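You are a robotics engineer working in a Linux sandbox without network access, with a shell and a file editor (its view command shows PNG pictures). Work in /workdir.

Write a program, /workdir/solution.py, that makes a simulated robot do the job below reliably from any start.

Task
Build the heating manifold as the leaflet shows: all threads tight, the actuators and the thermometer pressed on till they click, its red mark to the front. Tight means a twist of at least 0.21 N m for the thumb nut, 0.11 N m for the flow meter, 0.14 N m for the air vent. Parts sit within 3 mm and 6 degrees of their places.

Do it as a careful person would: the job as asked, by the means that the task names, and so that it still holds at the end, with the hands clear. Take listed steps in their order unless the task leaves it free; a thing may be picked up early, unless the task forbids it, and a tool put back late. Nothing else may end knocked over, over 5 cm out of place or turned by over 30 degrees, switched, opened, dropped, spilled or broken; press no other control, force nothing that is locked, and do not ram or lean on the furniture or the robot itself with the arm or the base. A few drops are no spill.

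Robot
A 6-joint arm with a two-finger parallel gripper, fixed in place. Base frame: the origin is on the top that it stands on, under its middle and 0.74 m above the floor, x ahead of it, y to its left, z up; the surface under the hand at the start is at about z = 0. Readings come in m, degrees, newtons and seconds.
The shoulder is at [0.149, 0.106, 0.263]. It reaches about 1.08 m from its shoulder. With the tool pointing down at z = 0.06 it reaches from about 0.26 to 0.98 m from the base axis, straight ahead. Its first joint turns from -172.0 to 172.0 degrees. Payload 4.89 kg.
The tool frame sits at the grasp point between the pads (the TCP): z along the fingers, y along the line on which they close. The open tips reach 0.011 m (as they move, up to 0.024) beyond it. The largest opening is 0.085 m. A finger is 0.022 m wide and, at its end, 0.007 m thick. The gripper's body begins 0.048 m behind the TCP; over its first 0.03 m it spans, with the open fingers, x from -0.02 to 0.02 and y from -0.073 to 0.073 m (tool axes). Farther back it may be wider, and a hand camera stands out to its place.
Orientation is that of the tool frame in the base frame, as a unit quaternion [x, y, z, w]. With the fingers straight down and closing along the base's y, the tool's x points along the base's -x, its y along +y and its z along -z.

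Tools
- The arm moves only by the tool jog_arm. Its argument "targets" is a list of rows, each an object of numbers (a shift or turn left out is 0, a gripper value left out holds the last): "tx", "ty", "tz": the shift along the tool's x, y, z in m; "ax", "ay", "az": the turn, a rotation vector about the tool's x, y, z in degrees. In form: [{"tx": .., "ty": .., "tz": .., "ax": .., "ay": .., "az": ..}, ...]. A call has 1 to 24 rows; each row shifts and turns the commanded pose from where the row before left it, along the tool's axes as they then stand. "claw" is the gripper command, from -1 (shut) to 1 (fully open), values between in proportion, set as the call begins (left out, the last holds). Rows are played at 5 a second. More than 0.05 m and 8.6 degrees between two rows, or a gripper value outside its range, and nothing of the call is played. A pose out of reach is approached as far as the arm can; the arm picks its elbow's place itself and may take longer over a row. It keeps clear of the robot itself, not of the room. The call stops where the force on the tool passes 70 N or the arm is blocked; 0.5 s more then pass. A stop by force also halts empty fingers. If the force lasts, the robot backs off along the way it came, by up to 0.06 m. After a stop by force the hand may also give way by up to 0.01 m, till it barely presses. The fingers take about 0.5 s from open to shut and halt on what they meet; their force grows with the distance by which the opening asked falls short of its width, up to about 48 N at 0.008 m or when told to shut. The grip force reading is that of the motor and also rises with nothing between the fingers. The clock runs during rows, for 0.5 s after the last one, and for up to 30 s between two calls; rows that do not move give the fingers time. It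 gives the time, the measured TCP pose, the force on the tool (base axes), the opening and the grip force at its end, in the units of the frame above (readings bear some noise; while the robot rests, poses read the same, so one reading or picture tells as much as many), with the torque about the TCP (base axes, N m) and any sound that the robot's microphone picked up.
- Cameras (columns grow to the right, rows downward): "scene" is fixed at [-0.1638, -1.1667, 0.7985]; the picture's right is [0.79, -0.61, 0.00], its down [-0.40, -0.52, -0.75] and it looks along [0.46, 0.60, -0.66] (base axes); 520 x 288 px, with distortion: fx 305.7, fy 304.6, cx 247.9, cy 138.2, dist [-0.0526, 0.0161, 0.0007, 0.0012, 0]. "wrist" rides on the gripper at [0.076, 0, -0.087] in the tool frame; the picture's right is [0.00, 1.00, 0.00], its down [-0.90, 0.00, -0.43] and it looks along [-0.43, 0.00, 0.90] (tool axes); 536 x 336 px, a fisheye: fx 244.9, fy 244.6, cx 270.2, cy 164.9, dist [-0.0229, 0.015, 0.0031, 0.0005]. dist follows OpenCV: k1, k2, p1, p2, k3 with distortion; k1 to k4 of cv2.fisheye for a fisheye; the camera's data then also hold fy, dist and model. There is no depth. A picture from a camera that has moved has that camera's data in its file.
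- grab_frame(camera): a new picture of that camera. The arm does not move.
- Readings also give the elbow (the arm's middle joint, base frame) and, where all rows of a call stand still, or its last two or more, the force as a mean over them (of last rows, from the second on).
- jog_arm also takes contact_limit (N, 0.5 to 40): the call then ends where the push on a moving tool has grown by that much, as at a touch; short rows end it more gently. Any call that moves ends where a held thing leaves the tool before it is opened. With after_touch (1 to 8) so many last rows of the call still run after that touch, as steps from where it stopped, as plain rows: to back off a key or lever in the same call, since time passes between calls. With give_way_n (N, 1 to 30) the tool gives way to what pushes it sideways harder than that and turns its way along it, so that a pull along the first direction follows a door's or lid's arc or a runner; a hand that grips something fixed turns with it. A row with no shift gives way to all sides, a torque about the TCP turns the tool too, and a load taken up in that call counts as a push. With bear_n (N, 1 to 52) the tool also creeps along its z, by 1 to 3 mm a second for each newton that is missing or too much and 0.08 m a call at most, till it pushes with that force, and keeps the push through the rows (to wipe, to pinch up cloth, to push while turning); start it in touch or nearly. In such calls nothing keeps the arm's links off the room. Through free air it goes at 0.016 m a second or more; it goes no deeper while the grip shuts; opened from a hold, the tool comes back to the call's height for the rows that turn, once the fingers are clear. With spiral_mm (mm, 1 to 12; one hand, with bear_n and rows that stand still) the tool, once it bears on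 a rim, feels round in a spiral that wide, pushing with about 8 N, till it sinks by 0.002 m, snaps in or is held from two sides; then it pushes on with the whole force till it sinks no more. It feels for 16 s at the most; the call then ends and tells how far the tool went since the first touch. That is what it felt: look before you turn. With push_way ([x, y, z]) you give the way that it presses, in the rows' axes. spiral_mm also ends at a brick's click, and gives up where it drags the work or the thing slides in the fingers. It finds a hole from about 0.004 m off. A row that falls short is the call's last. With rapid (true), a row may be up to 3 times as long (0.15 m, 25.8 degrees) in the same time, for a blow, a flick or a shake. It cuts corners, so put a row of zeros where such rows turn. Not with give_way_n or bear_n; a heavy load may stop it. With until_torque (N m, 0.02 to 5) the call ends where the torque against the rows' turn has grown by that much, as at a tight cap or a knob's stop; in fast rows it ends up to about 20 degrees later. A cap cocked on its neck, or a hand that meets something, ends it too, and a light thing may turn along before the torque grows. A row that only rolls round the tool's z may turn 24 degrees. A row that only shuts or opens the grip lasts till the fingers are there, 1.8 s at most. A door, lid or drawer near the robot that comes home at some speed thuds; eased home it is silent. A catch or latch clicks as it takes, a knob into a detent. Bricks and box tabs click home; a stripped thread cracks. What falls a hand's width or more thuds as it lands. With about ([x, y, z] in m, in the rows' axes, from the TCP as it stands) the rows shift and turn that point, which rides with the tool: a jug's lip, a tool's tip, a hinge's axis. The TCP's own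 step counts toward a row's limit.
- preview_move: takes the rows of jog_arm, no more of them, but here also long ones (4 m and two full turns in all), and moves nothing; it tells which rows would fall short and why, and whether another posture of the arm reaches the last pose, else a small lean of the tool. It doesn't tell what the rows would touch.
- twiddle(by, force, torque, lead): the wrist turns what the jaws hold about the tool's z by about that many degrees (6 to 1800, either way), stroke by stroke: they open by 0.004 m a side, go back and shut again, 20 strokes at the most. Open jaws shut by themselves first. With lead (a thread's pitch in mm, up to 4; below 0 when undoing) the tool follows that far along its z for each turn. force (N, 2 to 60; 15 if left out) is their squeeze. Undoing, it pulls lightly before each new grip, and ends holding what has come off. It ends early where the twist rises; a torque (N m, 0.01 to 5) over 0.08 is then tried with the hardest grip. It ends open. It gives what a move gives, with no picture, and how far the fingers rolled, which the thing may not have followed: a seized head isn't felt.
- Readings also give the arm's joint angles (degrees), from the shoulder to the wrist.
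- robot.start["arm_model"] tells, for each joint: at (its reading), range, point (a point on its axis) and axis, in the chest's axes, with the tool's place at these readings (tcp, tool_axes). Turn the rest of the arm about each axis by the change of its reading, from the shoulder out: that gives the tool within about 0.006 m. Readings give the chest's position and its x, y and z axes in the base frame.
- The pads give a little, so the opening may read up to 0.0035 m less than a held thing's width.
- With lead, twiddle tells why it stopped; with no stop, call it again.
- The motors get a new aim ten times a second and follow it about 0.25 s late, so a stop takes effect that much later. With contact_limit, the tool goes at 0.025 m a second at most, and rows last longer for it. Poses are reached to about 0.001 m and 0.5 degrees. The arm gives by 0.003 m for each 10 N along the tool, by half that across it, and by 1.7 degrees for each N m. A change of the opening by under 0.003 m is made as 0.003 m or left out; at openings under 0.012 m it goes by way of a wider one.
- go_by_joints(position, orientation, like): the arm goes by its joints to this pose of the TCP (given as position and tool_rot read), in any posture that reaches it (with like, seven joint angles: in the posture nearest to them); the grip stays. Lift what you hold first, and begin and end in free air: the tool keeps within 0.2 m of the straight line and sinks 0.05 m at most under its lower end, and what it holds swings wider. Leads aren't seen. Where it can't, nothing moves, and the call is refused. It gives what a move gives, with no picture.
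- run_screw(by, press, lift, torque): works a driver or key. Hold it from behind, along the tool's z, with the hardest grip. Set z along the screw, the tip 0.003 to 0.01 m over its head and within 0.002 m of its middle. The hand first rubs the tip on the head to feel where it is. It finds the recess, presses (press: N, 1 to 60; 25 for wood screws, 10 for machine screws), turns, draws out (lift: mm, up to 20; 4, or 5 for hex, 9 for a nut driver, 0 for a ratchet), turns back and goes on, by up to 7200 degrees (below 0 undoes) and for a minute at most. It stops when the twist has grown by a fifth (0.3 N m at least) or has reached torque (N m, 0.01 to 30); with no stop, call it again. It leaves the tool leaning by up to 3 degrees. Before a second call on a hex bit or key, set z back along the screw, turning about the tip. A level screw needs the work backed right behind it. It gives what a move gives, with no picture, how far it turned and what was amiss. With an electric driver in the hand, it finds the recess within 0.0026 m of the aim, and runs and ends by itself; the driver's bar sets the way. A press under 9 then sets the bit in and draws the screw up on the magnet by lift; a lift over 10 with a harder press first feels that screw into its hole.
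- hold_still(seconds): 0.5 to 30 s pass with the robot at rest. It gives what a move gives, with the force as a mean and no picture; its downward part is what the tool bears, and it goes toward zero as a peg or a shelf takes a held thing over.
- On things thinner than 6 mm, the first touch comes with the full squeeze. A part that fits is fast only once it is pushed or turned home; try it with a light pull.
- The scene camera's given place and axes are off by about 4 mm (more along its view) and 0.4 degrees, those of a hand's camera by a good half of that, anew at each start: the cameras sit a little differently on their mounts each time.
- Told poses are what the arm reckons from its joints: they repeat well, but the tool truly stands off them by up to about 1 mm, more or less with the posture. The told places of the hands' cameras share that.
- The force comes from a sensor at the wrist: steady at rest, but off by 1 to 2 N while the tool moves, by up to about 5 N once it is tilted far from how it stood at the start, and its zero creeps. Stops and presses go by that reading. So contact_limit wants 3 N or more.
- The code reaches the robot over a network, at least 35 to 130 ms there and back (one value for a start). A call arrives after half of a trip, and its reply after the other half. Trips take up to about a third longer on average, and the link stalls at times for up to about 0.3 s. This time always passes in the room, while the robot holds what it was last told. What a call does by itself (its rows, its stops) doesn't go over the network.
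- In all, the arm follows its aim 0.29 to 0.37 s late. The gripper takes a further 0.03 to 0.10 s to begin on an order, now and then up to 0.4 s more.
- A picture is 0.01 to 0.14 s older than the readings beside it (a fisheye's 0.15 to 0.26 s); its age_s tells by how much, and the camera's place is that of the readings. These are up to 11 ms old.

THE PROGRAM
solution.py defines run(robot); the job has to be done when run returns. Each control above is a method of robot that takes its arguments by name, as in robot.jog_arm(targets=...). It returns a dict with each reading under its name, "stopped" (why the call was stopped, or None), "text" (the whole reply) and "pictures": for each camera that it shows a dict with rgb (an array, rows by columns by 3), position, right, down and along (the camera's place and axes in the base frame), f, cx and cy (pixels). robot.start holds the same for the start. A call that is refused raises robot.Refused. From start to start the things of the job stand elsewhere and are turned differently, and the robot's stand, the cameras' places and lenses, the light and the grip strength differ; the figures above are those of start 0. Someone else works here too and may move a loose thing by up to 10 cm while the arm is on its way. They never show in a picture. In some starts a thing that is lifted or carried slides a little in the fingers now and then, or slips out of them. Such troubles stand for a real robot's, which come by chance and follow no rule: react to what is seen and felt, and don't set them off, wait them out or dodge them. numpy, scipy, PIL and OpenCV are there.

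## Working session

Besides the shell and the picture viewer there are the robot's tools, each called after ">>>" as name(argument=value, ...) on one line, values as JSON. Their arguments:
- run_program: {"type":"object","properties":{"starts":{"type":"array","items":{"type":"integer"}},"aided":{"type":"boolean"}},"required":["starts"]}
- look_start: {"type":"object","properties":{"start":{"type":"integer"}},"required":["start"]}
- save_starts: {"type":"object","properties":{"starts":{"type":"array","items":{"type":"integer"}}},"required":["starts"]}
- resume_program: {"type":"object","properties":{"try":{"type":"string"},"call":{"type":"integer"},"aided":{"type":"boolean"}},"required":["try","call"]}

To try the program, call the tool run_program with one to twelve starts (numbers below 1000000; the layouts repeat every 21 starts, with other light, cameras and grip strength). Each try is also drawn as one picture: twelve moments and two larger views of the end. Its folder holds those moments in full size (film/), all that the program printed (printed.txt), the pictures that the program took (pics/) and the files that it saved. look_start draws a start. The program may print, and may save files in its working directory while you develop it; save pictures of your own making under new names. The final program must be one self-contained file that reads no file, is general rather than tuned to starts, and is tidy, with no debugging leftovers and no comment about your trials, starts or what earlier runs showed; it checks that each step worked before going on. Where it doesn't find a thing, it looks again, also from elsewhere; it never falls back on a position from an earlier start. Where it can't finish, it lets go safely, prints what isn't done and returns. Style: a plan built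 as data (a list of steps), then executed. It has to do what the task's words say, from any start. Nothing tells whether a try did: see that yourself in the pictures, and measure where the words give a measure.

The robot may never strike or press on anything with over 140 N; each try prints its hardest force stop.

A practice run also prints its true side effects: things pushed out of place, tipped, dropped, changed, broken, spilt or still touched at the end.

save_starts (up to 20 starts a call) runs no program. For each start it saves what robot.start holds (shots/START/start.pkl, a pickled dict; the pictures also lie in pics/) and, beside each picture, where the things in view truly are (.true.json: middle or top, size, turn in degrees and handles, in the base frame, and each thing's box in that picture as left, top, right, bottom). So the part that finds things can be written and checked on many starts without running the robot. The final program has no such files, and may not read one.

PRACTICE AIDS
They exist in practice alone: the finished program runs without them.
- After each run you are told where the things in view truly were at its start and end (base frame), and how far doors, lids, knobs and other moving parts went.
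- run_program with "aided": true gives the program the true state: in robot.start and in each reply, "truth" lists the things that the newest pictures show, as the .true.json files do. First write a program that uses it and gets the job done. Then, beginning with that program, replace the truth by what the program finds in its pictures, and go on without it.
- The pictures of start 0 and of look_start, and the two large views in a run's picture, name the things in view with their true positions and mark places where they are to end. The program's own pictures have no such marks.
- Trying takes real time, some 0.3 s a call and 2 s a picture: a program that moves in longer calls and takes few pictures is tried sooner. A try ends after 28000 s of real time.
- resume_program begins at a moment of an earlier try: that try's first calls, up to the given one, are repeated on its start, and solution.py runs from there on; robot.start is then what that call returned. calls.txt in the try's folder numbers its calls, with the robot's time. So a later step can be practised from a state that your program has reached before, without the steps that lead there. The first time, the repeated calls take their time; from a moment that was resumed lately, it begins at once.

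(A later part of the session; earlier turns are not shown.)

```bash
cd /workdir; cat src/00_head.py src/20_models.py src/25_plan.py; cat src/35_bench.py
```

```text
"""Builds the heating manifold as its leaflet shows."""
import contextlib
import copy
import functools
import itertools
import math
from collections import Counter, namedtuple

import cv2
import numpy as np
from scipy.spatial.transform import Rotation

# ---------------------------------------------------------------- the things
# The kit's frame lies on the table under the plate's middle, x to the back, y to the left.

def tip_reach(opening):
    """How far the finger tips reach beyond the TCP."""
    return math.sqrt(57.5 ** 2 - (opening / 2 - 5.5) ** 2) - 32.7


def hand_solids(opening, with_camera=True):
    """The hand in the tool frame. The outer link of each finger runs from its knuckle back to a knee."""
    y, tip, bend = opening / 2, tip_reach(opening), math.radians(38.4 - 0.53 * opening)
    solids = [Block((-20, 20), (-38, 38), (-80, -48))]
    for s in (-1, 1):
        knuckle, knee = np.array([0, s * (y + 25.7), tip - 51]), np.array([0, s * (30.6 + 31.7 * math.cos(bend)), 31.7 * math.sin(bend) - 83.5])
        solids += [Block((-11, 11), (s * y, s * (y + 7.5)), (tip - 38, tip)),
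                   Block((-7, 7), (s * y, s * (y + 13)), (tip - 38, tip - 6.5)),
                   Block((-19.5, 19.5), (s * y, s * (y + 16)), (-62, tip - 38)),
                   Block((-14, 14), (s * y, knuckle[1]), (tip - 60, tip - 42)),
                   Block((-15, 15), (-6.5, 6.5), (-53.5, 6), at=pose(knuckle, swing(Z, knuckle - knee))),
                   Block((-17, 17), (s * 20, knee[1] + s * 4), (-92, knee[2]))]
    if with_camera:
        solids += [Round(40, (-290, -78)), Block((62, 100), (-20, 20), (-120, -80)), Block((-58, -35), (-22, 22), (-128, -82))]
    return solids


BOARD_TOP, CRADLE_TOP, BAR_HEIGHT = 12.0, 35.0, 36.0
CIRCUITS = (25, -25, -75)
TABLE = Block((-430, 362), (-610, 630), (-30, 0))
BOARD = Block((-168, 168), (-430, 448), (0, BOARD_TOP))
FLOOR = [TABLE, Block((-170.5, 170.5), (-432.5, 450.5), (0, BOARD_TOP))]  # the board with its bevelled rim
FENCE = [Block((420, 900), (-900, 900), (0, 900))] + [Block((-430, 420), (e * 680, e * 900), (0, 900)) for e in (-1, 1)]  # keeps the wrist over the table
RACK = Block((-150, 150), (-209.5, -181.5), (BOARD_TOP, 27), WOOD)
LEAFLET = Block((0, 130), (-200, 225), (0, 315), at=pose((175, 0, 0), turn(Y * 30)))
BERTHS = np.array([(7, 244.5, 47), (7, 324.5, 47)])
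CRADLES = [Block((x + e * 102, x + e * 126), (y + a, y + b), (BOARD_TOP, top), WOOD)
           for x, y, z in BERTHS for e in (-1, 1) for a, b, top in ((-27, -19, z), (-19, 19, CRADLE_TOP), (19, 27, z))]
ROBOT_STAND = [Block((-100, 152), (-219, 132), (64, 102)), Round(105, (0, 64)), Round(30, (100, 900), at=pose((-60, -180, 0)))]


def plate_solids():
    solids = [Block((-94.5, 94.5), (-150, 150), (BOARD_TOP, 16), GREY)]
    for e, paint in ((-1, BLUE), (1, RED)):
        solids += [Block((e * 77, e * 91.3), (-30, 30), (16, 16.01), paint),
                   Block((-71.8, 71.8), (e * 103.2, e * 144.8), (16, 41.2), GREY),
                   Block((-26, 26), (e * 103.2, e * 127), (41.2, 61.3), GREY),
                   Round(3.9, (61.3, 97), GREY, at=pose((0, e * 115, 0)))]
        for f in (-1, 1):
            solids += [Block((e * 63.8, e * 72.1), (f * 103.2, f * 127), (41.2, 52.6), paint),
                       Block((e * 24, e * 31.4), (f * 136.4, f * 145), (41.2, 51), paint),
                       Block((e * 58.5, e * 66), (f * 136.4, f * 145), (41.2, 51), paint)]
    return solids


def bar_solids(paint, first_port, other_ports):
    """A bar lies along x with its union toward +x."""
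    lengthwise = pose((0, 0, 18), turn(Y * 90))
    solids = [Block((-135, 135), (-18, 18), (3, 33)), Block((-135, 135), (-15, 15), (0, BAR_HEIGHT), GREY),
              Block((-86.5, 86.5), (-18.05, 18.05), (14.1, 21.9), paint),
              Round(14, (135, 161), BRASS, drawn=False, at=lengthwise), Round(12, (-141, -135), BRASS, drawn=False, at=lengthwise)]
    solids += [Block((x - 1.7, x + 1.7), (-15.05, 15.05), (30, BAR_HEIGHT + 0.05), paint) for x in (-98.4, 96.3)]
    solids += placed(first_port, pose((75, 0, BAR_HEIGHT)))
    for x in CIRCUITS:
        solids += placed(other_ports, pose((x, 0, BAR_HEIGHT))) + placed(OUTLET, pose((x, 0, 0)))
    return solids


class Kind:
    """A sort of part, in a frame at the middle of its foot.

    The fingers close along its y, on the stretch hold = (width, from z, to z). symmetry is the least
    turn about z that leaves it alike (0: any); a reversible part is the same upside down. marks are
    regions whose colour tells which way round it lies. It is gripped by asking for squeeze less than its
    width, fitted with the hand leaning by most_lean at the most, and may be put down at the tilts in rests."""

    def __init__(self, name, solids, paint, hold, symmetry=0, reversible=False, in_rack=None, marks=(), squeeze=9, most_lean=62, rests=(0,)):
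        self.name, self.solids, self.paint, self.hold = name, solids, paint, hold
        self.symmetry, self.reversible, self.in_rack = symmetry, reversible, in_rack
        self.squeeze, self.most_lean, self.rests = squeeze, most_lean, rests
        self.skin = skin_of(solids, 5)
        low, high = self.skin.min(0), self.skin.max(0)
        self.long = high[0] - low[0] > 100
        self.middle = np.array([0, 0, (max(low[2], 0) + high[2]) / 2])
        self.radius = np.linalg.norm(self.skin - self.middle, axis=1).max()
        self.halo = Block(*zip(low - 4, high + 4)).skin(np.prod(high - low + 8) ** (1 / 3) / 10)
        self.probes = np.vstack([self.halo] + [apply(s.at, (s.low + s.high) / 4 + s.skin(12) / 2) for s in solids if s.paint in (RED, BLUE)]
                                + [mark.skin(3) for mark in marks])
        self.paints = np.array([solid.paint for solid in solids] + [paint])


PLATE = Kind("base plate", plate_solids(), GREY, None, symmetry=360)
BOSS = [Round(11.1, (0, 10), BRASS, bore=8.8)]
VALVE = [Round(14.3, (0, 10), BRASS), Round(12.2, (10, 12), BRASS, rims=(False, True)), Round(1.5, (12, 15), GREY, drawn=False)]
OUTLET = [Round(15, (-8, 0), BRASS, drawn=False), Round(13.2, (-18, -8), BRASS, rims=(True, False))]
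UNION = [Block((146, 158), (-7, 7), (14, 24))]
POCKET = [Round(8.9, (0, 15.7), BRASS, bore=5.5)]
FLOW_BAR = Kind("flow bar", bar_solids(RED, POCKET, BOSS), GREY, (36, 13, 33), symmetry=360, marks=UNION, rests=(0, 35, 122))
RETURN_BAR = Kind("return bar", bar_solids(BLUE, BOSS, VALVE), GREY, (36, 13, 33), symmetry=360, marks=UNION, rests=(0, 35, 122))
BARS = (FLOW_BAR, RETURN_BAR)
UNDERSIDE = [Underside((-63.9, 63.9), (-12, 12), (8, 8), GREY), Round(4.1, (7.99, 8), GREY, rims=(True, False)),
             Underside((-67, -64), (-12, 12), (0, 0)), Underside((64, 67), (-12, 12), (0, 0))]
STRAP = Kind("clamp strap", [Block((-67, 67), (-12, 12), (12.5, 12.5), GREY), Round(4.1, (12.5, 12.51), GREY, rims=(False, True)),
                             Block((-67, 67), (-12, 12), (8, 12.4), GREY, drawn=False)] + UNDERSIDE
             + [Block((e * 64, e * 67), (-12, 12), (0, 8), drawn=False) for e in (-1, 1)], GREY, (24, 3, 12.5), symmetry=180, rests=(0, 60, 180))
NUT = Kind("thumb nut", [Round(8, (0, 6), BRASS, bore=3.8), Round(14.9, (6, 16), BRASS, bore=3.8)], BRASS, (29.5, 6.5, 16),
           most_lean=22, rests=(0, 15, 30, 60, 90, 180))
METER = Kind("flow meter", [Round(8, (0, 8), BRASS, drawn=False), Round(10, (8, 15), BRASS, drawn=False), Round(10.7, (15, 32), GREY),
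                            Round(7, (32, 52), GREY, rims=(False, False)), Round(7, (52, 61), rims=(False, True))], GREY, (21.4, 23, 32),
             in_rack=19, most_lean=3, rests=(0, 90))
LOCK_RING = Kind("lock ring", [Round(15, (0, 22), RED, bore=12.3)], RED, (30, 7, 22), reversible=True, squeeze=5, rests=(0, 15, 90))
VENT = Kind("air vent", [Round(8, (0, 8), BRASS), Round(10.3, (8, 16), BRASS, drawn=False), Round(15, (16, 47.6), BRASS),
                         Round(12.8, (47.6, 50), BRASS, rims=(False, True)), Round(4.3, (50, 58), GREY)], BRASS, (30, 31, 47.6),
            in_rack=19, most_lean=3, rests=(0, 90))
THERMOMETER = Kind("thermometer", [Round(3.6, (0, 12), GREY), Round(16.2, (12, 14.5), GREY, rims=(True, False)), Round(20, (14.5, 25)),
                                   Round(18.6, (24, 25.2), GREY, rims=(False, True)), Round(1.5, (25, 25.4), rims=(False, True))], GREY, (40, 16, 25.2),
                   symmetry=360, in_rack=15, most_lean=22, rests=(44, 60, 75, 180))
ADAPTER = Kind("adapter ring", [Round(21.6, (0, 3), GREY, bore=14.9), Round(17.4, (3, 12), GREY, bore=14.9)], GREY, (34.8, 4.5, 12),
               squeeze=5, most_lean=22, rests=(0, 15, 30, 45, 60, 70, 180))
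RINGS = (LOCK_RING, ADAPTER)
ACTUATOR = Kind("valve actuator", [Round(21.7, (0, 16), GREY), Round(21.7, (16, 43), GREY, rims=(False, False)),
                                   Round(19.2, (43, 47.4), GREY, rims=(False, True)), Round(8.6, (47.4, 50.6), BLUE)], GREY, (43.4, 26, 43),
                most_lean=52, rests=(0, 15, 90))
# ---------------------------------------------------------------- the plan
# A step brings a part to its seat, given in the frame of its host. Coming down, the part meets what it
# goes over at the height entry above the seat and comes to a halt at halt; from there it may have to be
# screwed or pressed home.

Step = namedtuple("Step", "kind host seat entry halt finish", defaults=(0, None))
Screw = namedtuple("Screw", "lead torque")
Press = namedtuple("Press", "forces")
CLICK = Press((32, 42, 52))

PLAN = [
    Step(FLOW_BAR, PLATE, flat(45, 0, 41.2, 90), entry=20),
    Step(RETURN_BAR, PLATE, flat(-45, 0, 41.2, 90), entry=20),
    *[Step(STRAP, PLATE, flat(0, y, 69.2), entry=22) for y in (115, -115)],
    *[Step(NUT, PLATE, flat(0, y, 82), entry=15, halt=7.5, finish=Screw(1.25, 0.36)) for y in (115, -115)],
    *[Step(METER, FLOW_BAR, flat(x, 0, 39), entry=7, halt=6, finish=Screw(2, 0.24)) for x in CIRCUITS],
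    *[Step(LOCK_RING, FLOW_BAR, flat(x, 0, 36), entry=65) for x in CIRCUITS],
    Step(VENT, RETURN_BAR, flat(75, 0, 39), entry=7, halt=6, finish=Screw(2, 0.28)),
    Step(THERMOMETER, FLOW_BAR, flat(75, 0, 39.7, 90), entry=12, halt=11, finish=CLICK),
    *[Step(ADAPTER, RETURN_BAR, flat(x, 0, 36), entry=15) for x in CIRCUITS],
    *[Step(ACTUATOR, RETURN_BAR, flat(x, 0, 40), entry=11, halt=2, finish=CLICK) for x in CIRCUITS],
]
PARTS = Counter(step.kind for step in PLAN)
# ---------------------------------------------------------------- what lies where

SURE, FAIRLY_SURE, LIKELY = 0.7, 0.61, 0.55
ALL_FREE = (3, 3, 1.5, 6, 6, 6)


class Thing:
    """A part at the pose T. score tells how well the pictures bore that out."""

    def __init__(self, kind, T, score=1.0):
        self.kind, self.T, self.score = kind, T, score
        self.seated = self.fitted = False

    @property
    def middle(self):
        return apply(self.T, self.kind.middle)

    @property
    def tilt(self):
        return angle_between(self.T[:3, 2], Z)


def leeway(kind):
    """The bars mirror what is around them, which lowers their scores."""
    return 0.08 * (kind in BARS)


def both_ways(kind, places):
    return places + [place @ flat(0, 0, 0, 180) for place in places if kind.symmetry == 360]


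def examine(method, views, kind, place, others):
    """The score and pose that a method of Bench finds for a part near place."""
    sighting = Sighting(views, kind, place @ pose(-kind.middle), others)
    return method(sighting, place) if sighting.views else (0.0, place)


def find_plate(views):
    """The bare plate's pose on the table, or None."""
    chart = Chart(views, [unexplained(view, ROBOT_STAND) for view in views], np.eye(4), ((-300, 1100), (-1100, 1100)), 25, 8)
    best = (0.43, None)
    for place in chart.best(chart.shapes(PLATE), 5, 80, 80):
        place = shifted(place, -Z * chart.height)
        sighting = Sighting(views, PLATE, place, Crowd(ROBOT_STAND))
        for T in both_ways(PLATE, [sighting.sweep(place, 36)]):
            T = sighting.fit(T, (3, 3, 0, 0, 0, 2), (3, 2))
            best = max(best, (sighting.score_by_edges(T), T), key=lambda pair: pair[0])
    return best[1]


class Bench:
    """The kit, and the parts that have been found on and around it."""

    def __init__(self, kit):
        self.kit = kit
        self.plate, self.manifold = Thing(PLATE, kit), PLATE
        self.built, self.things, self.barred = [self.plate], [], []
        self.move_manifold(np.eye(4))

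    def mark_fitted(self, thing):
        thing.fitted = True
        self.built.append(thing)
        self.manifold = Kind("manifold", self.manifold.solids + placed(thing.kind.solids, inverse(self.plate.T) @ thing.T), GREY, None, 360)
        self.move_manifold(np.eye(4))

    def move_manifold(self, change):
        change = flat(change[0, 3], change[1, 3], 0, heading(change[:3, 0]))
        for thing in self.built:
            thing.T = change @ thing.T
        self.supports = Crowd(placed([BOARD, RACK] + CRADLES, self.kit) + placed(self.manifold.solids, self.plate.T))

    def track_manifold(self, view, host, held):
        """Corrects the manifold's pose, by all that shows of it and then by one part of it. Tells whether it showed well."""
        def sighting(kind, T, without):
            return Sighting([view], kind, T, Crowd(self.crowd(without + [held], floor=False).solids + placed(held.kind.solids, held.T)))

        whole = sighting(self.manifold, self.plate.T, self.built)
        starts = whole.likeliest(self.plate.T, lattice((-6, 6), (-6, 6), (0, 0)), 2) + [self.plate.T]
        T = max((whole.fit(start, (1.5, 1.5, 0, 0, 0, 0.5), (3, 2)) for start in starts), key=whole.edge_match)
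        self.move_manifold(T @ inverse(self.plate.T))
        self.move_manifold(sighting(host.kind, host.T, [host]).fit(host.T, (0.5, 0.5, 0, 0, 0, 0.1), (2,)) @ inverse(host.T))
        return whole.edge_match(T) > 0.4

    def relocate_manifold(self, views):
        """Looks for the manifold up to a hand's width from where it was."""
        sighting = Sighting(views, self.manifold, self.plate.T, Crowd(ROBOT_STAND), most=1)
        T = sighting.sweep(self.plate.T, 105)
        if sighting.edge_match(T) > 0.45:
            self.move_manifold(T @ inverse(self.plate.T))

    def allows(self, T):
        """Whether the arm reaches a tool pose, and has not failed to get to one much like it."""
        return reachable(T) and not any(alike(shifted(T, Z * (B - T)[2, 3]), B, 20, 14) for B in self.barred)

    def crowd(self, without=(), floor=True):
        solids = ROBOT_STAND + placed([LEAFLET, RACK] + CRADLES + (FLOOR + FENCE) * floor, self.kit)
        for thing in [self.plate] + self.things:
            if thing not in without:
                solids = solids + placed(thing.kind.solids, thing.T)
        return Crowd(solids)

    def loose(self, kind):
        """The parts of a kind that are still to be fitted: first those on the manifold, then the most upright."""
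        things = [thing for thing in self.things if thing.kind is kind and not thing.fitted]
        return sorted(things, key=lambda thing: (not thing.seated, thing.middle[2] < 70, thing.tilt // 5))

    def missing(self, wanted):
        return Counter(wanted) - Counter(thing.kind for thing in self.things)

    def ground(self, points):
        """The height of what lies under each point of a part."""
        return self.supports.tops(points, max(points[:, 2].mean() + 8, RACK.high[2] + 1))

    def is_handy(self, point):
        """Whether a point lies well within the table and the arm's reach."""
        return np.all(np.abs(apply(inverse(self.kit), point)[:2] - (-25, 0)) <= (276, 501)) and Posture(point * (1, 1, 0) + Z * 40, -Z).strain == 0

    def free_spots(self, radius, crowd):
        """Frames over level places with room for a part and the hand, the best first."""
        spots = apply(self.kit, np.mgrid[-300:260:25, -500:510:25, 0:1].reshape(3, -1).T)
        heights = np.array([self.supports.tops(spots + turn(Z * a) @ X * (radius + 15), 30) for a in range(0, 360, 30)])
        spots[:, 2] = heights[0]
        room = np.minimum(crowd.room(spots + Z * 10) - radius, 70)
        costs = 0.1 * np.abs(np.linalg.norm((spots - SHOULDER)[:, :2], axis=1) - 480) + 0.08 * np.linalg.norm(spots - self.kit[:3, 3], axis=1) - room
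        good = (np.ptp(heights, axis=0) == 0) & (room > 20)
        return [pose(spot + Z * 15) for spot in spots[good][np.argsort(costs[good])] if self.is_handy(spot)]

    def free_berths(self, crowd):
        """Frames over the empty cradles and the plate's empty slots, with x along them."""
        frames = [self.kit @ pose(berth + Z * 15) for berth in BERTHS] + [self.plate.T @ flat(x, 0, 70, 90) for x in (45, -45)]
        return [frame for frame in frames if crowd.room(frame[None, :3, 3]) > 20]

    def in_cradle(self, T):
        """Whether a bar at T is upright and lies along one of the cradles."""
        T = inverse(self.kit) @ T
        return T[2, 2] > 0.99 and abs(T[0, 0]) > 0.98 and np.abs(BERTHS[:, 1] - T[1, 3]).min() < 27

    def resting(self, kind, T):
        """T, raised or lowered till the part stands on what is under it, in the rack or in its cradle."""
        x, y = apply(inverse(self.kit), T[:3, 3])[:2]
        if T[2, 2] > 0.99 and kind.in_rack and RACK.distance(np.array([x, y, 20])) < 0:
            return shifted(T, Z * (kind.in_rack - T[2, 3]))
        if kind in BARS and self.in_cradle(T):
            return shifted(T, Z * (CRADLE_TOP - T[2, 3]))
        points = apply(T, kind.skin)
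        return shifted(T, Z * np.max(self.ground(points) - points[:, 2]))

    def righted(self, kind, T):
        """Where a part that was let go at a tilt comes to stand."""
        points = apply(T, kind.skin)
        foot = points[points[:, 2] < points[:, 2].min() + 0.5].mean(0)
        return self.resting(kind, pose(foot, swing(T[:3, 2], Z)) @ shifted(T, -foot))

    def _laid(self, sighting, R, point, roughly=False):
        """The part turned by R and resting with its middle on the line of sight through a point; roughly, on what is under most of its foot."""
        kind, eye = sighting.kind, sighting.views[0].eye
        for _ in range(2):
            T = pose(point - R @ kind.middle, R)
            points = apply(T, kind.skin)
            foot = points[points[:, 2] < points[:, 2].min() + 4]
            height = point[2] + np.median(self.ground(foot)) - foot[:, 2].min() if roughly else apply(self.resting(kind, T), kind.middle)[2]
            point = eye + (point - eye) * (height - eye[2]) / (point[2] - eye[2])
        return pose(point - R @ kind.middle, R)

    def _oddness(self, kind, T, others):
        """How much speaks against a part resting at T, other than upright."""
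        points, tilt = apply(T, kind.skin), angle_between(T[:3, 2], Z)
        if min(tilt, 180 - tilt) < (3 if kind.long else 12):
            return 0.15
        heights, out = points[:, 2] - self.ground(points), points - apply(T, kind.middle)
        feet = out[heights < heights.min() + 2] @ unit(T[:3, 2] * (1, 1, 0))
        propped = np.ptp(self.ground(points + 5 * unit(out))) > 0 or others.clearance(points, 3) < 3
        steady = propped or feet.min() < 3 and feet.max() > -3
        rolled_over = kind.long * abs(T[2, 1] * T[2, 2])
        return 0.012 * np.clip(abs(heights.min()) - 1.2, 0, 6) + 0.1 * (not steady) + 0.15 * rolled_over

    def upright(self, sighting, place, least=0.5):
        """The score and pose of a part that stands upright with its middle showing near place."""
        kind, R, spin = sighting.kind, place[:3, :3] @ turn(Y * 180 * (place[2, 2] < 0)), 5 * sighting.kind.long
        match, T = sighting.align(self._laid(sighting, swing(R[:, 2], Z) @ R, place[:3, 3]), 16)
        if match < least:
            return 0.0, T
        T = sighting.fit(self.resting(kind, T), (6, 6, 0, 0, 0, spin), (5, 3))
        T = sighting.settle(self.resting(kind, T), (3, 3, 0, 0, 0, spin), 9)
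        T = sighting.fit(self.resting(kind, T), (3, 3, 0, 0, 0, spin), (2.5,))
        in_rack = kind.in_rack and abs(T[2, 3] - kind.in_rack) < 0.1
        return sighting.score(T) + (0.08 if in_rack else 0.02), T

    def any_way(self, sighting, place):
        """As upright, for a part that may also be tilted, upside down, turned as place is or, if it is small, lie any way up."""
        kind, (score, level) = sighting.kind, self.upright(sighting, place, 0.25)
        found, point = [(score, level)], place[:3, 3]
        if score <= 0.48 * kind.long:
            return score, level
        if not kind.reversible:
            T = sighting.align(self._laid(sighting, level[:3, :3] @ turn(Y * 180), point), 12)[1]
            T = sighting.settle(self.resting(kind, T), (3, 3, 0, 0, 0, 5 * kind.long), 6)
            T = sighting.fit(self.resting(kind, T), (3, 3, 0, 0, 0, 5 * kind.long), (2.5,))
            found.append((sighting.score(T), T))
        if kind.long:
            turns = [level[:3, :3] @ turn(v * side) for v in (Y * 6, Y * 14, X * 15, X * 35) for side in (-1, 1)]
        else:
            turns = [turn(Z * a) @ turn(Y * tilt) for tilt in np.arange(22.5, 91 if kind.reversible else 160, 22.5)
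                     for a in spread(0, 360, 18 if tilt == 90 else 30 / math.sin(math.radians(tilt)))]
        point = (point + apply(level, kind.middle)) / 2
        rough = sorted((sighting.align(self._laid(sighting, R, point, not kind.long), 10) for R in turns), key=lambda pair: -pair[0])
        rough = [sighting.likeliest(T, 1.5 * lattice((-4, 4), (-4, 4), (0, 0)), 1)[0] for match, T in rough[:20] if match > 0.45]
        starts = [level, place @ pose(-kind.middle)] + sorted(rough, key=sighting.score)[-5:]
        for T in starts + [T @ pose(2 * kind.middle, turn(X * 180)) for T in starts[:2] if kind.long]:
            T = sighting.fit(T, ALL_FREE, (5, 3, 2))
            laid = sighting.likeliest(self._laid(sighting, T[:3, :3], apply(T, kind.middle)), lattice((-4, 4), (-4, 4), (0, 0)), 1)[0]
            for T in (sighting.fit(T, ALL_FREE, (3, 2)), sighting.fit(laid, (3, 3, 0.3, 6, 6, 6), (3, 2))):
                found.append((sighting.score(T) - self._oddness(kind, T, sighting.others), T))
        score, T = max(found, key=lambda pair: pair[0])
        return score, T @ pose(2 * kind.middle, turn(Y * 180)) if kind.reversible and T[2, 2] < 0 else T

    def cradled(self, sighting, place):
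        """As upright, for a bar in a cradle."""
        score, T = self.upright(sighting, place, 0.25) if self.in_cradle(place) else (0.0, place)
        return score * self.in_cradle(T), T

    def tumbled(self, sighting, place):
        """As upright, for a bar that may lie on any of its sides, perhaps propped up.

        The nearest view gives the line that it lies on, the others its height; then it is tried all ways round on that line."""
        kind, R, point = sighting.kind, turn(Z * heading(place[:3, 0])), place[:3, 3]
        nearest, axis = Sighting(sighting.views, kind, place, sighting.others, most=1), pose(Z * BAR_HEIGHT / 2)
        starts, beside = [place @ pose(-kind.middle)], lattice((-2, 2), (-16, 16), (0, 0)) * (20, 1.5, 0) @ R.T
        for roll in range(0, 180, 30):
            rests = (self._laid(sighting, R @ turn(Y * pitch) @ turn(X * roll), point) for pitch in range(-16, 17, 4))
            T = min(rests, key=lambda T: apply(T, kind.middle)[2])
            starts += [nearest.likeliest(nudged(T, np.r_[0, 0, 0, Z * yaw]), beside, 1)[0] for yaw in range(-12, 13, 2)]

        def slid(T, depth):
            shifts = lattice((-20, 20), (-depth, depth))[:, None] @ np.array([3 * T[:3, 0], 4 * unit(point - nearest.views[0].eye)])
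            return sighting.fit(sighting.likeliest(T, shifts[:, 0], 1)[0], (3, 3, 3, 6, 6, 6), (6, 4, 2))

        T = max((slid(T, 9 * (len(sighting.views) > 1)) for T in sorted(starts, key=nearest.edge_match)[-6:]), key=sighting.edge_match)
        alikes = (T @ axis @ pose(R=turn(Z * yaw) @ turn(X * roll)) @ inverse(axis) for yaw in (0, 180) for roll in range(0, 360, 30))
        T = max((slid(T, 0) for T in alikes), key=sighting.score_by_edges)
        return sighting.score_by_edges(T), T

    def sits(self, thing, places, views, enough):
        """Whether the views show a part at one of some places on the manifold. If so, it is noted there."""
        sighting = Sighting(views, thing.kind, places[0], self.crowd(without=[thing], floor=False))
        fits = [sighting.fit(T, (1.5, 1.5, 0, 0, 0, thing.kind.long), reaches) for T in places for reaches in ((4, 2.5), (7, 4, 2.5))]
        T = max(fits, key=sighting.score)
        thing.score = sighting.score(T)
        thing.seated = thing.score > enough - leeway(thing.kind)
        if thing.seated:
            thing.T = T
        return thing.seated

    def newcomer(self, kind, changes):
        """The point at which a view of changes shows something new of a part's colour, in a list that may be empty."""
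        points = []
        for view in changes:
            _, most, _, pixel = cv2.minMaxLoc(cv2.GaussianBlur(view.paints[..., kind.paint] * view.usable, (0, 0), 6))
            rays = view.rays([pixel])
            depth = first_hit(self.crowd().solids, view.eye, rays)[0][0]
            points += [view.eye + depth * rays[0]] * bool(most > 0.25 and depth < 600)
        return points

    def is_bare(self, thing, T, changes):
        """Whether a view of changes shows that nothing has come to where the part would be at T."""
        sighting = Sighting(changes, thing.kind, T, self.crowd(without=[thing], floor=False))
        return bool(sighting.views) and sighting.alike_share(T) > 0.55

    def refresh(self, thing, views):
        """Fits a loose part anew. False if the views don't show it there."""
        kind, others = thing.kind, self.crowd(without=[thing], floor=False)
        if thing.seated:
            there = self.sits(thing, [thing.T], views, LIKELY - 0.1)
        else:
            method = self.any_way if kind not in BARS else self.cradled if self.in_cradle(thing.T) else self.tumbled
            thing.score, T = examine(method, views, kind, thing.T @ pose(kind.middle), others)
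            there = thing.score > (LIKELY - 0.1 - leeway(kind) if np.linalg.norm(apply(T, kind.middle) - thing.middle) < 4 else LIKELY)
            thing.T = T if there else thing.T
        if there and kind in BARS and thing.tilt < 20:
            thing.T = Sighting(views, kind, thing.T, others).right_way_round(thing.T)
        if there and kind is THERMOMETER:
            thing.T = next((T for T in (toward_mark(view, thing.T) for view in views[::-1]) if T is not None), thing.T)
        return there

    def search(self, views, wanted, extent=((-425, 357), (-605, 625))):
        """Adds the parts that the views show, up to the wanted number of each kind. Tells whether there were any."""
        small, found, known = [kind for kind in wanted if not kind.long], [], len(self.things)
        for kinds, method, enough, levels in ((BARS, self.cradled, LIKELY, (70,)), (BARS, self.tumbled, LIKELY, (70, 35)),
                                              ((STRAP,), self.any_way, LIKELY, (20,)),
                                              (small, self.upright, SURE, (8, 20, 45)), (small, self.any_way, LIKELY, (8, 20, 45))):
            missing = self.missing(wanted)
            kinds = [kind for kind in kinds if missing[kind]]
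            if not kinds or not views:
                continue
            others, doubtful, found = self.crowd(floor=False), found, []
            weights = [unexplained(view, others.solids, view.looks_on(TABLE, self.kit)) for view in views]
            levels += (70, 95) * any(view.of_changes for view in views)
            charts = [Chart(views, weights, self.kit, extent, z, 4, crisp=not kinds[0].long) for z in dict.fromkeys(levels)]
            for kind in kinds:
                if kind.long:
                    places = sum((chart.best(chart.shapes(kind), missing[kind] + 2, kind.radius) for chart in charts), [])
                    places = places if method == self.tumbled else both_ways(kind, places)
                else:
                    count = sum(missing[other] for other in kinds if other.paint == kind.paint) + (14 if method == self.upright else 7)
                    places = charts[0].best(np.vstack([chart.spots(kind.paint) for chart in charts]), count)
                places += [T @ pose(kind.middle) for score, T, other in doubtful
                           if other is kind and score > LIKELY - leeway(kind) and self._has_room(kind, T)][:missing[kind]]
                found += [examine(method, views, kind, place, others) + (kind,) for place in places]
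            found.sort(key=lambda entry: -entry[0])
            for score, T, kind in found:
                if score > enough - leeway(kind) and self.missing(wanted)[kind] and self._has_room(kind, T):
                    self.things.append(Thing(kind, T, score))
        return len(self.things) > known

    def _has_room(self, kind, T):
        """Whether a part at T would be clear of those already known. A ring or a strap may straddle a fitted part."""
        core = apply(T, kind.middle + 0.6 * (kind.skin - kind.middle))
        for thing in self.things:
            crowd = Crowd(placed(thing.kind.solids, thing.T))
            straddles = kind in (*RINGS, STRAP) and thing.fitted and thing.kind is not kind and crowd.clearance(apply(T, kind.skin), 0) > -3
            if not straddles and crowd.clearance(core, 1) < 0:
                return False
        return Crowd(placed(PLATE.solids, self.plate.T)).clearance(core, 1) > -2
```

```bash
cd /workdir; cat src/60_job.py
```

```text
# ---------------------------------------------------------------- the job

LOOKOUTS = ((450, -300, 480), (300, -550, 480), (550, 50, 480), (400, 350, 480))
SURVEYS = ((90, ((0, 420), (0, 220), (-150, -20), (-150, -300), (70, -300))),
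           (180, ((100, -450), (-200, -450), (-280, -150), (0, -120), (-250, 250), (100, 400))))
HOVER = 18.0
ATTEMPTS = 10


class Job:
    def __init__(self, robot):
        self.arm, self.bench = Arm(robot), None
        self.held, self.in_hand, self.width, self.askew = None, None, None, False
        self.setbacks, self.before = Counter(), []

    # ---- getting about and looking around

    def travel(self, goal, opening=None):
        arm, bench = self.arm, self.bench
        body = Body(max(arm.opening, opening or 0), apply(self.in_hand, self.held.kind.skin[::3]) if self.held else None)
        crowd, headroom = bench.crowd(without=[self.held]), 70 + 60 * self.setbacks[Bumped]
        detours = [directly, functools.partial(by_way_of, apply(bench.kit, -40 * X))]
        if self.held and self.held.kind not in BARS:
            detours.insert(0, functools.partial(skirting, bench.plate.T))
        ways = (itertools.islice(routes(arm.aim, goal, body, crowd, detours, margin, headroom, 30 if self.held else 46), 0, None, 3) for margin in (15, 5))
        try:
            for poses in itertools.chain.from_iterable(ways):
                if arm.can_follow(poses):
                    return arm.follow(poses, opening)
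            raise NoWay("there is no clear way")
        except (NoWay, Bumped):
            bench.barred.append(goal)
            raise

    def look_at(self, point, distance, bearing, plumb=1):
        """A view of a point in a list, which is empty if the camera can't get there."""
        crowd, screens = self.bench.crowd(without=[self.held]), self.bench.supports.solids
        for T in itertools.islice(vantages(point, distance, bearing, plumb, crowd, screens), 4):
            with contextlib.suppress(NoWay):
                self.travel(T, None if self.held else 0)
                return [self.arm.look()]
        return []

    def look_around(self, point, distance):
        bearing = heading(self.arm.aim[:3, 0])
        return self.look_at(point, distance, bearing) + self.look_at(point, distance, bearing + 100)

    def find_kit(self):
        """Finds the plate from high up and measures it from close by. Returns the close views."""
        arm = self.arm
        arm.swing_to(max(arm.reply["joint angles"][0], -80))
        arm.follow(glide(arm.aim, raised(arm.aim, 400)), opening=0, rest=0)
        for lookout in LOOKOUTS:
            arm.follow(glide(arm.aim, rolled(np.array(lookout, float), -Z, 0)))
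            rough = find_plate([arm.look()])
            if rough is None or not in_reach(rolled(apply(rough, Z * 340), -Z, 0)):
                continue
            arm.follow(glide(arm.aim, rolled(apply(rough, Z * 340), -Z, -45)))
            kit = find_plate([arm.look()])
            if kit is not None and np.linalg.norm(kit[:3, 3] - rough[:3, 3]) < 40:
                break
        else:
            raise Setback("the base plate is nowhere to be seen")
        arm.follow(glide(arm.aim, rolled(apply(kit, Z * 150), -Z, -135)))
        views = [arm.look()]
        for roll in (-45, 45, 135):
            arm.roll_to(roll)
            views.append(arm.look())
        sighting = Sighting(views, PLATE, kit, Crowd(ROBOT_STAND), most=4)
        kit = max((sighting.fit(T, (8, 8, 0, 0, 0, 3), (10, 6, 3)) for T in both_ways(PLATE, [kit])), key=sighting.score)
        kit, arm.mount = calibrate(views, kit)
        arm.gains, self.bench = white_balance(views, kit), Bench(kit)
        for view in views:
            view.rebalance(arm.gains)
        return views

    def overview(self):
        return self.look_at(self.bench.plate.middle, 290, heading(self.bench.kit[:3, 0]), plumb=3)

    def changes(self):
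        """The overview taken again, showing only what has changed since the last step was done."""
        for old in self.before:
            with contextlib.suppress(NoWay):
                self.travel(old.tool, 0)
                self.arm.steer(old.tool)
                return [self.arm.look().without(old, 280)]
        return []

    def find_manifold(self):
        self.bench.relocate_manifold(self.look_at(self.bench.plate.middle, 330, heading(self.arm.aim[:3, 0])))

    def survey(self, wanted, views=()):
        """Looks over the table, and again from elsewhere, till the wanted parts are known."""
        bench = self.bench
        for bearing, spots in SURVEYS:
            bench.things = [thing for thing in bench.things if thing.seated or thing.kind not in wanted or thing.score > SURE]
            views = list(views) + sum((self.look_at(apply(bench.kit, (x, y, 20)), 330, heading(bench.kit[:3, 0]) + bearing) for x, y in spots), [])
            bench.search(views, wanted)
            if not bench.missing(wanted):
                return

    def find_again(self, step, thing, point):
        """Looks for a part on its seat, where something has changed, around a point and at last all over the table."""
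        bench, stations, views = self.bench, self.stations(step), self.changes()
        wanted, spots = {thing.kind: PARTS[thing.kind]}, bench.newcomer(thing.kind, views) + [point]
        bare, expected = bench.is_bare(thing, stations[0], views), thing.seated
        known, close = [other for other in bench.things if other is not thing], []
        for count, spot in enumerate(spots, 1):
            bench.things = list(known)
            close += self.look_around(spot, 200 + 90 * (thing.kind.long or spot is point))
            visited = apply(inverse(bench.kit), spots[:count])[:, :2]
            extent = np.c_[visited.min(0) - 200, visited.max(0) + 200]
            seated = not bare and bench.sits(thing, stations, close, LIKELY)
            if seated and (expected or thing.score > SURE) or not bench.search(views + close, wanted, extent) and seated:
                return bench.things.append(thing)
            if any(other.score > FAIRLY_SURE - leeway(thing.kind) for other in bench.things[len(known):]):
                return
        self.survey(wanted, views + close)

    # ---- taking and putting

    def placing(self, step, thing, in_hand, width, roll):
        """The cost and the tool pose for bringing a part to its halt with a given hold, or (None, None)."""
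        if angle_between(in_hand[:3, 2], -Z) > step.kind.most_lean + (3 if self.held else 0):
            return None, None
        places = [shifted(self.seat(step), Z * step.halt) @ spin for spin in spins(step.kind.symmetry)]
        return plan_placing(thing, in_hand, width, places, step.entry - step.halt + HOVER, self.bench, -60 if isinstance(step.finish, Screw) else roll)

    def cost_of_use(self, step, thing, grip):
        """What it takes to go on with a hold: setting the part in place, or else putting it down to take it anew."""
        cost = self.placing(step, thing, inverse(grip.tool), grip.width, 0)[0]
        return cost if cost is not None else next((rest[0] for rest in rests_for(thing.kind, grip.tool, grip.width)), None)

    def best_grasp(self, step, thing):
        plan = functools.partial(plan_grasp, thing, self.bench, self.arm.aim, functools.partial(self.cost_of_use, step, thing))
        return plan() or plan(step=4)

    def approach(self, step, thing):
        """Brings the open hand before a part and makes sure of how that lies. Returns the grasp, or None if there is none."""
        arm, bench, views = self.arm, self.bench, []
        for _ in range(8):
            grasp = self.best_grasp(step, thing)
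            before = grasp and grasp.tool @ pose(-Z * STAND_OFF)
            if len(views) < 2 and (grasp is None or views and thing.tilt > 4):
                views += self.look_at(thing.middle, 175, heading(arm.aim[:3, 0]) + 100 * len(views))
            elif grasp is None:
                return None
            elif views and alike(arm.aim, before, 10, 20):
                if not alike(arm.aim, before, 2, 2) or abs(arm.opening - grasp.opening) > 2:
                    arm.follow(glide(arm.aim, before), grasp.opening)
                return grasp
            else:
                with contextlib.suppress(NoWay):
                    self.travel(before, grasp.opening)
                    views.append(arm.look())
            if views and not bench.refresh(thing, views):
                views = self.look_around(thing.middle, 260)
                if not bench.refresh(thing, views):
                    self.find_again(step, thing, thing.middle)
                    raise Setback("it isn't where it was")
        return None

    def take(self, thing, grasp):
        arm, self.width, self.askew = self.arm, grasp.grip.width, False
        tips = apply(grasp.tool, Body(self.width).fingers)
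        low = np.min(tips[:, 2] - self.bench.supports.tops(tips, tips[:, 2].min() + 2)) < 4
        short = arm.advance(grasp.tool, grasp.tool[:3, 2], 8, 3 * low)
        if short < 3:
            if low or short > 1:  # the tips reach farther as they close
                arm.back_off(1)
            arm.claw(self.width - thing.kind.squeeze)
        else:
            self.bench.barred.append(grasp.tool @ pose(-Z * STAND_OFF))
        if not arm.holds(self.width):
            arm.claw(grasp.opening)
            arm.withdraw(grasp.tool @ pose(-Z * STAND_OFF))
            raise Missed("the fingers missed it")
        self.held, self.in_hand = thing, pose((inverse(arm.T) @ grasp.tool)[:3, 3] * (1, 0, 1)) @ inverse(grasp.grip.tool)
        self.lift_out((grasp.lifted - grasp.tool)[:3, 3])

    def lift_out(self, lift):
        """Lifts the held part by a shift, and feels its way farther up till it is clear of what it lay on."""
        arm, thing, crowd = self.arm, self.held, self.bench.crowd(without=[self.held])
        if not thing.seated:
            arm.follow([shifted(arm.aim, lift * share) for share in (0.2, 0.5, 1)], rest=0)
        elif arm.feel_to(shifted(arm.aim, lift), limit=12):
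            self.let_go(30)
            raise Setback("it is stuck on its seat")
        thing.seated = False
        for _ in range(4):
            if crowd.clearance(apply(arm.aim @ self.in_hand, thing.kind.skin), 2) >= 2 or arm.feel_to(shifted(arm.aim, Z * 15), 5, 20):
                break
        self.check_grip()

    def fetch(self, step):
        for thing in self.bench.loose(step.kind):
            grasp = self.approach(step, thing)
            if grasp is not None:
                return self.take(thing, grasp)
        self.bench.barred.clear()
        for thing in self.bench.loose(step.kind):
            push = plan_push(thing, self.bench, self.arm.aim, functools.partial(self.cost_of_use, step, thing))
            if push and not thing.seated:
                self.push(thing, *push)
                raise Setback("it had to be pushed out of a tight place")
        raise Missed("there is none that the hand can get at")

    def push(self, thing, start, shift):
        """Gently pushes a part along with the shut fingers."""
        arm, gap = self.arm, PUSH_GAP * unit(shift)
        self.travel(shifted(start, Z * 40), 0)
        if not arm.feel_to(start):
            arm.feel_to(shifted(start, gap + shift), step=5, limit=8)
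            thing.T = shifted(thing.T, unit(shift) * max(0, ((arm.T - start)[:3, 3] - gap) @ unit(shift)))
        arm.withdraw(shifted(arm.T, Z * 40 - gap / 2))

    def let_go(self, lift):
        """Opens the fingers and draws them up along the faces that they held."""
        here = self.arm.T
        self.held.T, self.held = here @ self.in_hand, None
        self.arm.claw(self.width + 8)
        self.arm.withdraw(shifted(here, lift * unit(Z - here[2, 1] * here[:3, 1])))

    def put_down(self, step):
        """Puts the held part on a free place, as upright as may be."""
        thing = self.held
        places = plan_resting(thing, self.in_hand, self.width, self.bench, self.arm.aim, functools.partial(self.cost_of_use, step, thing))
        for T in itertools.islice(places, 4):
            with contextlib.suppress(NoWay):
                self.travel(shifted(T, Z * 20))
                self.check_grip()
                self.arm.feel_to(shifted(T, -Z * 12))
                self.let_go(30)
                if thing.tilt < 75 and 0 in thing.kind.rests and thing.kind not in BARS:
                    thing.T = self.bench.righted(thing.kind, thing.T)
                return
        raise Setback("there is no place to put it down")

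    def check_grip(self):
        if not self.arm.grips():
            raise Setback("it slipped in the fingers")
        if not self.arm.holds(self.width):
            self.width, self.askew = self.arm.opening + 0.5, True

    def check_hold(self, view):
        """Corrects the part's pose in the hand from a picture."""
        self.check_grip()
        kind = self.held.kind
        T = fit_held(view, kind, view.tool @ self.in_hand, tip_reach(self.width))
        T = toward_mark(view, T) if kind is THERMOMETER else T
        if T is None:
            raise Jammed("its mark doesn't show")
        self.held.T, self.in_hand = T, inverse(view.tool) @ T

    def insert(self, step):
        """Brings the held part over its seat and down to its halt. False if that can't be done with this hold."""
        arm, depth = self.arm, step.entry - step.halt
        for looks in range(4):
            goal = self.placing(step, self.held, self.in_hand, self.width, roll_of(arm.aim))[1]
            if goal is None or self.askew:
                return False
            hover = shifted(goal, Z * (depth + HOVER))
            if looks and alike(arm.aim, hover, 3, 5):
                break
            self.travel(hover)
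            view = arm.look()
            self.check_hold(view)
            if not self.bench.track_manifold(view, self.host(step), self.held) and not looks:
                self.find_manifold()
        short, entered = arm.advance(goal, -Z, depth + 3.5, 4, self.in_hand[:3, 3]), True
        if depth < 3:  # its height doesn't tell whether it is in the hole or on the rim
            entered = arm.feel_round(4)
        elif short > 3.5:
            arm.feel_round(3)
            arm.feel_to(shifted(arm.aim, Z * (goal[2, 3] - 4 - arm.aim[2, 3])))
        self.check_grip()
        if not entered or self.askew or arm.T[2, 3] - goal[2, 3] > 3.5:
            above = shifted(arm.T, Z * (hover[2, 3] - arm.T[2, 3]))
            if entered or not arm.feel_to(above, limit=20):  # a thread that has caught holds it back
                arm.withdraw(above)
                raise Jammed("it doesn't go in")
        self.held.T, self.held.seated = goal @ self.in_hand, True
        return True

    # ---- making fast

    def reach_down(self, point, opening, roll):
        """Comes straight down till the finger tips are at a point. Returns how far above it a touch stopped them."""
        goal = rolled(point + Z * tip_reach(opening), -Z, roll)
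        self.travel(shifted(goal, Z * 35), opening)
        return self.arm.advance(goal, -Z, 14)

    def screw(self, step, thing):
        arm, (width, low, _) = self.arm, thing.kind.hold
        if self.held:
            tips = apply(inverse(self.in_hand), Z * tip_reach(self.width))
            if angle_between(self.in_hand[:3, 2], -Z) > 4 or np.linalg.norm(tips[:2]) > 2 or tips[2] > low + 3:
                self.let_go(35)
        risen = np.clip((thing.T - self.seat(step))[2, 3], 0, step.halt)
        if not self.held and self.reach_down(apply(self.seat(step), Z * (risen + low + 1)), width + 10, -60) > 3:
            arm.withdraw(shifted(arm.T, Z * 35))
            raise Loose("the fingers met something")
        self.held = None
        for _ in range(math.ceil(step.halt / step.finish.lead / 2.5) + 1):
            text = arm.twiddle(by=900, force=15, torque=step.finish.torque, lead=step.finish.lead)["text"]
            if "stopped" in text:
                break
        arm.claw(width + 10)
        arm.withdraw(shifted(arm.T, Z * 50))
        if "rose to the torque" not in text:
            raise Loose("it doesn't come tight")

    def press(self, step, thing):
        arm = self.arm
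        if self.held:
            arm.press(20)
            self.let_go(45)
        if "snap" not in arm.sounds:
            self.reach_down(apply(self.seat(step), Z * thing.kind.skin[:, 2].max()), 0, roll_of(arm.aim))
            above = shifted(arm.T, Z * 35)
            for force in step.finish.forces:
                if "snap" not in arm.sounds:
                    arm.press(force)
            arm.withdraw(above)
        if "snap" not in arm.sounds:
            raise Loose("it doesn't click")

    def confirm(self, step, thing):
        """Makes sure by eye that a part is on its seat."""
        home = min((self.seat(step) @ spin for spin in spins(step.kind.symmetry)), key=lambda T: -T[:3, 0] @ thing.T[:3, 0])
        bench, point = self.bench, home[:3, 3]
        there = bench.sits(thing, [home], [self.arm.look()], LIKELY - 0.05) or bench.sits(thing, [home], self.look_around(point, 220), LIKELY - 0.1)
        changes = self.changes()
        if not there or bench.is_bare(thing, home, changes):
            thing.seated = True
            raise Loose("it isn't on its seat")
        thing.T, self.before = thing.T if step.kind.long else home, changes
        bench.mark_fitted(thing)

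    # ---- the steps

    def host(self, step):
        return next(thing for thing in self.bench.built if thing.kind is step.host)

    def seat(self, step):
        return self.host(step).T @ step.seat

    def stations(self, step):
        """Poses of a part on its way from its halt to its seat."""
        return [shifted(self.seat(step), Z * height) for height in np.linspace(step.halt, 0, math.ceil(step.halt / 3) + 1)]

    def attempt(self, step):
        """One go at a step. False if the part had to be put down first."""
        if not self.held and not self.bench.loose(step.kind):
            self.survey({step.kind: PARTS[step.kind]})
        thing = self.held or next(iter(self.bench.loose(step.kind)), None)
        if thing is None:
            raise Missed("it is nowhere to be seen")
        if not thing.seated or self.due(Loose) or step.kind is THERMOMETER and not self.setbacks[Loose]:
            if not self.held:
                self.fetch(step)
            thing = self.held
            if self.due(Jammed) or not self.insert(step):
                self.put_down(step)
                return False
        if isinstance(step.finish, Screw):
            self.screw(step, thing)
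        elif isinstance(step.finish, Press):
            self.press(step, thing)
        elif self.held:
            self.let_go(step.entry + HOVER + 10)
        self.confirm(step, thing)
        return True

    def due(self, trouble):
        """Whether a trouble has come twice since it was last seen to, so that another way is called for."""
        twice = self.setbacks[trouble] >= 2
        if twice:
            del self.setbacks[trouble]
        return twice

    def recover(self, step, setback):
        """Takes stock after a setback."""
        arm, bench = self.arm, self.bench
        if isinstance(setback, Bumped):
            arm.feel_to(shifted(arm.aim, Z * 50), step=5, limit=15)
            self.find_manifold()
        if self.held:
            arm.follow([arm.aim] * 3)
            if arm.grips():
                return self.check_grip()
            thing, self.held = self.held, None
            point = apply(arm.T @ self.in_hand, thing.kind.middle) * (1, 1, 0)
            arm.claw(self.width + 6)
            arm.withdraw(shifted(arm.T, Z * 25))
            self.find_again(step, thing, point)
        elif self.due(Missed):
            bench.things = [thing for thing in bench.things if thing.fitted or thing.seated]
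            self.survey(PARTS)
        for thing in bench.loose(step.kind):
            if thing.seated and self.setbacks[Loose]:
                self.find_again(step, thing, thing.middle)

    def do(self, step):
        """Tries a step till it is done."""
        self.setbacks.clear()
        self.arm.sounds, self.bench.barred, upset = "", [], None
        for _ in range(ATTEMPTS):
            try:
                if upset:
                    self.recover(step, upset)
                upset, self.before = None, self.before or self.overview()
                if self.attempt(step):
                    return
            except Setback as setback:
                print(f"{step.kind.name}: {setback}")
                self.setbacks[type(setback)] += 1
                upset = setback
            if self.setbacks[Bumped] > 2:
                break
        raise Setback(f"the {step.kind.name} could not be fitted")

    def stand_clear(self, step):
        """Sets down what is held and lifts the hand away."""
        arm = self.arm
        with contextlib.suppress(Setback):
            if self.held:
                self.put_down(step)
        with contextlib.suppress(Setback):
            if self.held:
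                arm.feel_to(shifted(arm.aim, -Z * arm.aim[2, 3]), step=5)
                self.let_go(30)
        with contextlib.suppress(Setback):
            arm.follow(glide(arm.aim, shifted(arm.aim, Z * 40)))
            arm.follow(glide(arm.aim, raised(arm.aim, 260)))


def run(robot):
    job, left = Job(robot), list(PLAN)
    try:
        job.survey(PARTS, job.find_kit())
        while left:
            job.do(left[0])
            left.pop(0)
    except (Setback, OutOfTime, robot.Refused) as trouble:
        print(f"Stopped: {trouble}. Not fitted:", ", ".join(step.kind.name for step in left))
    job.stand_clear(left[0] if left else None)
```

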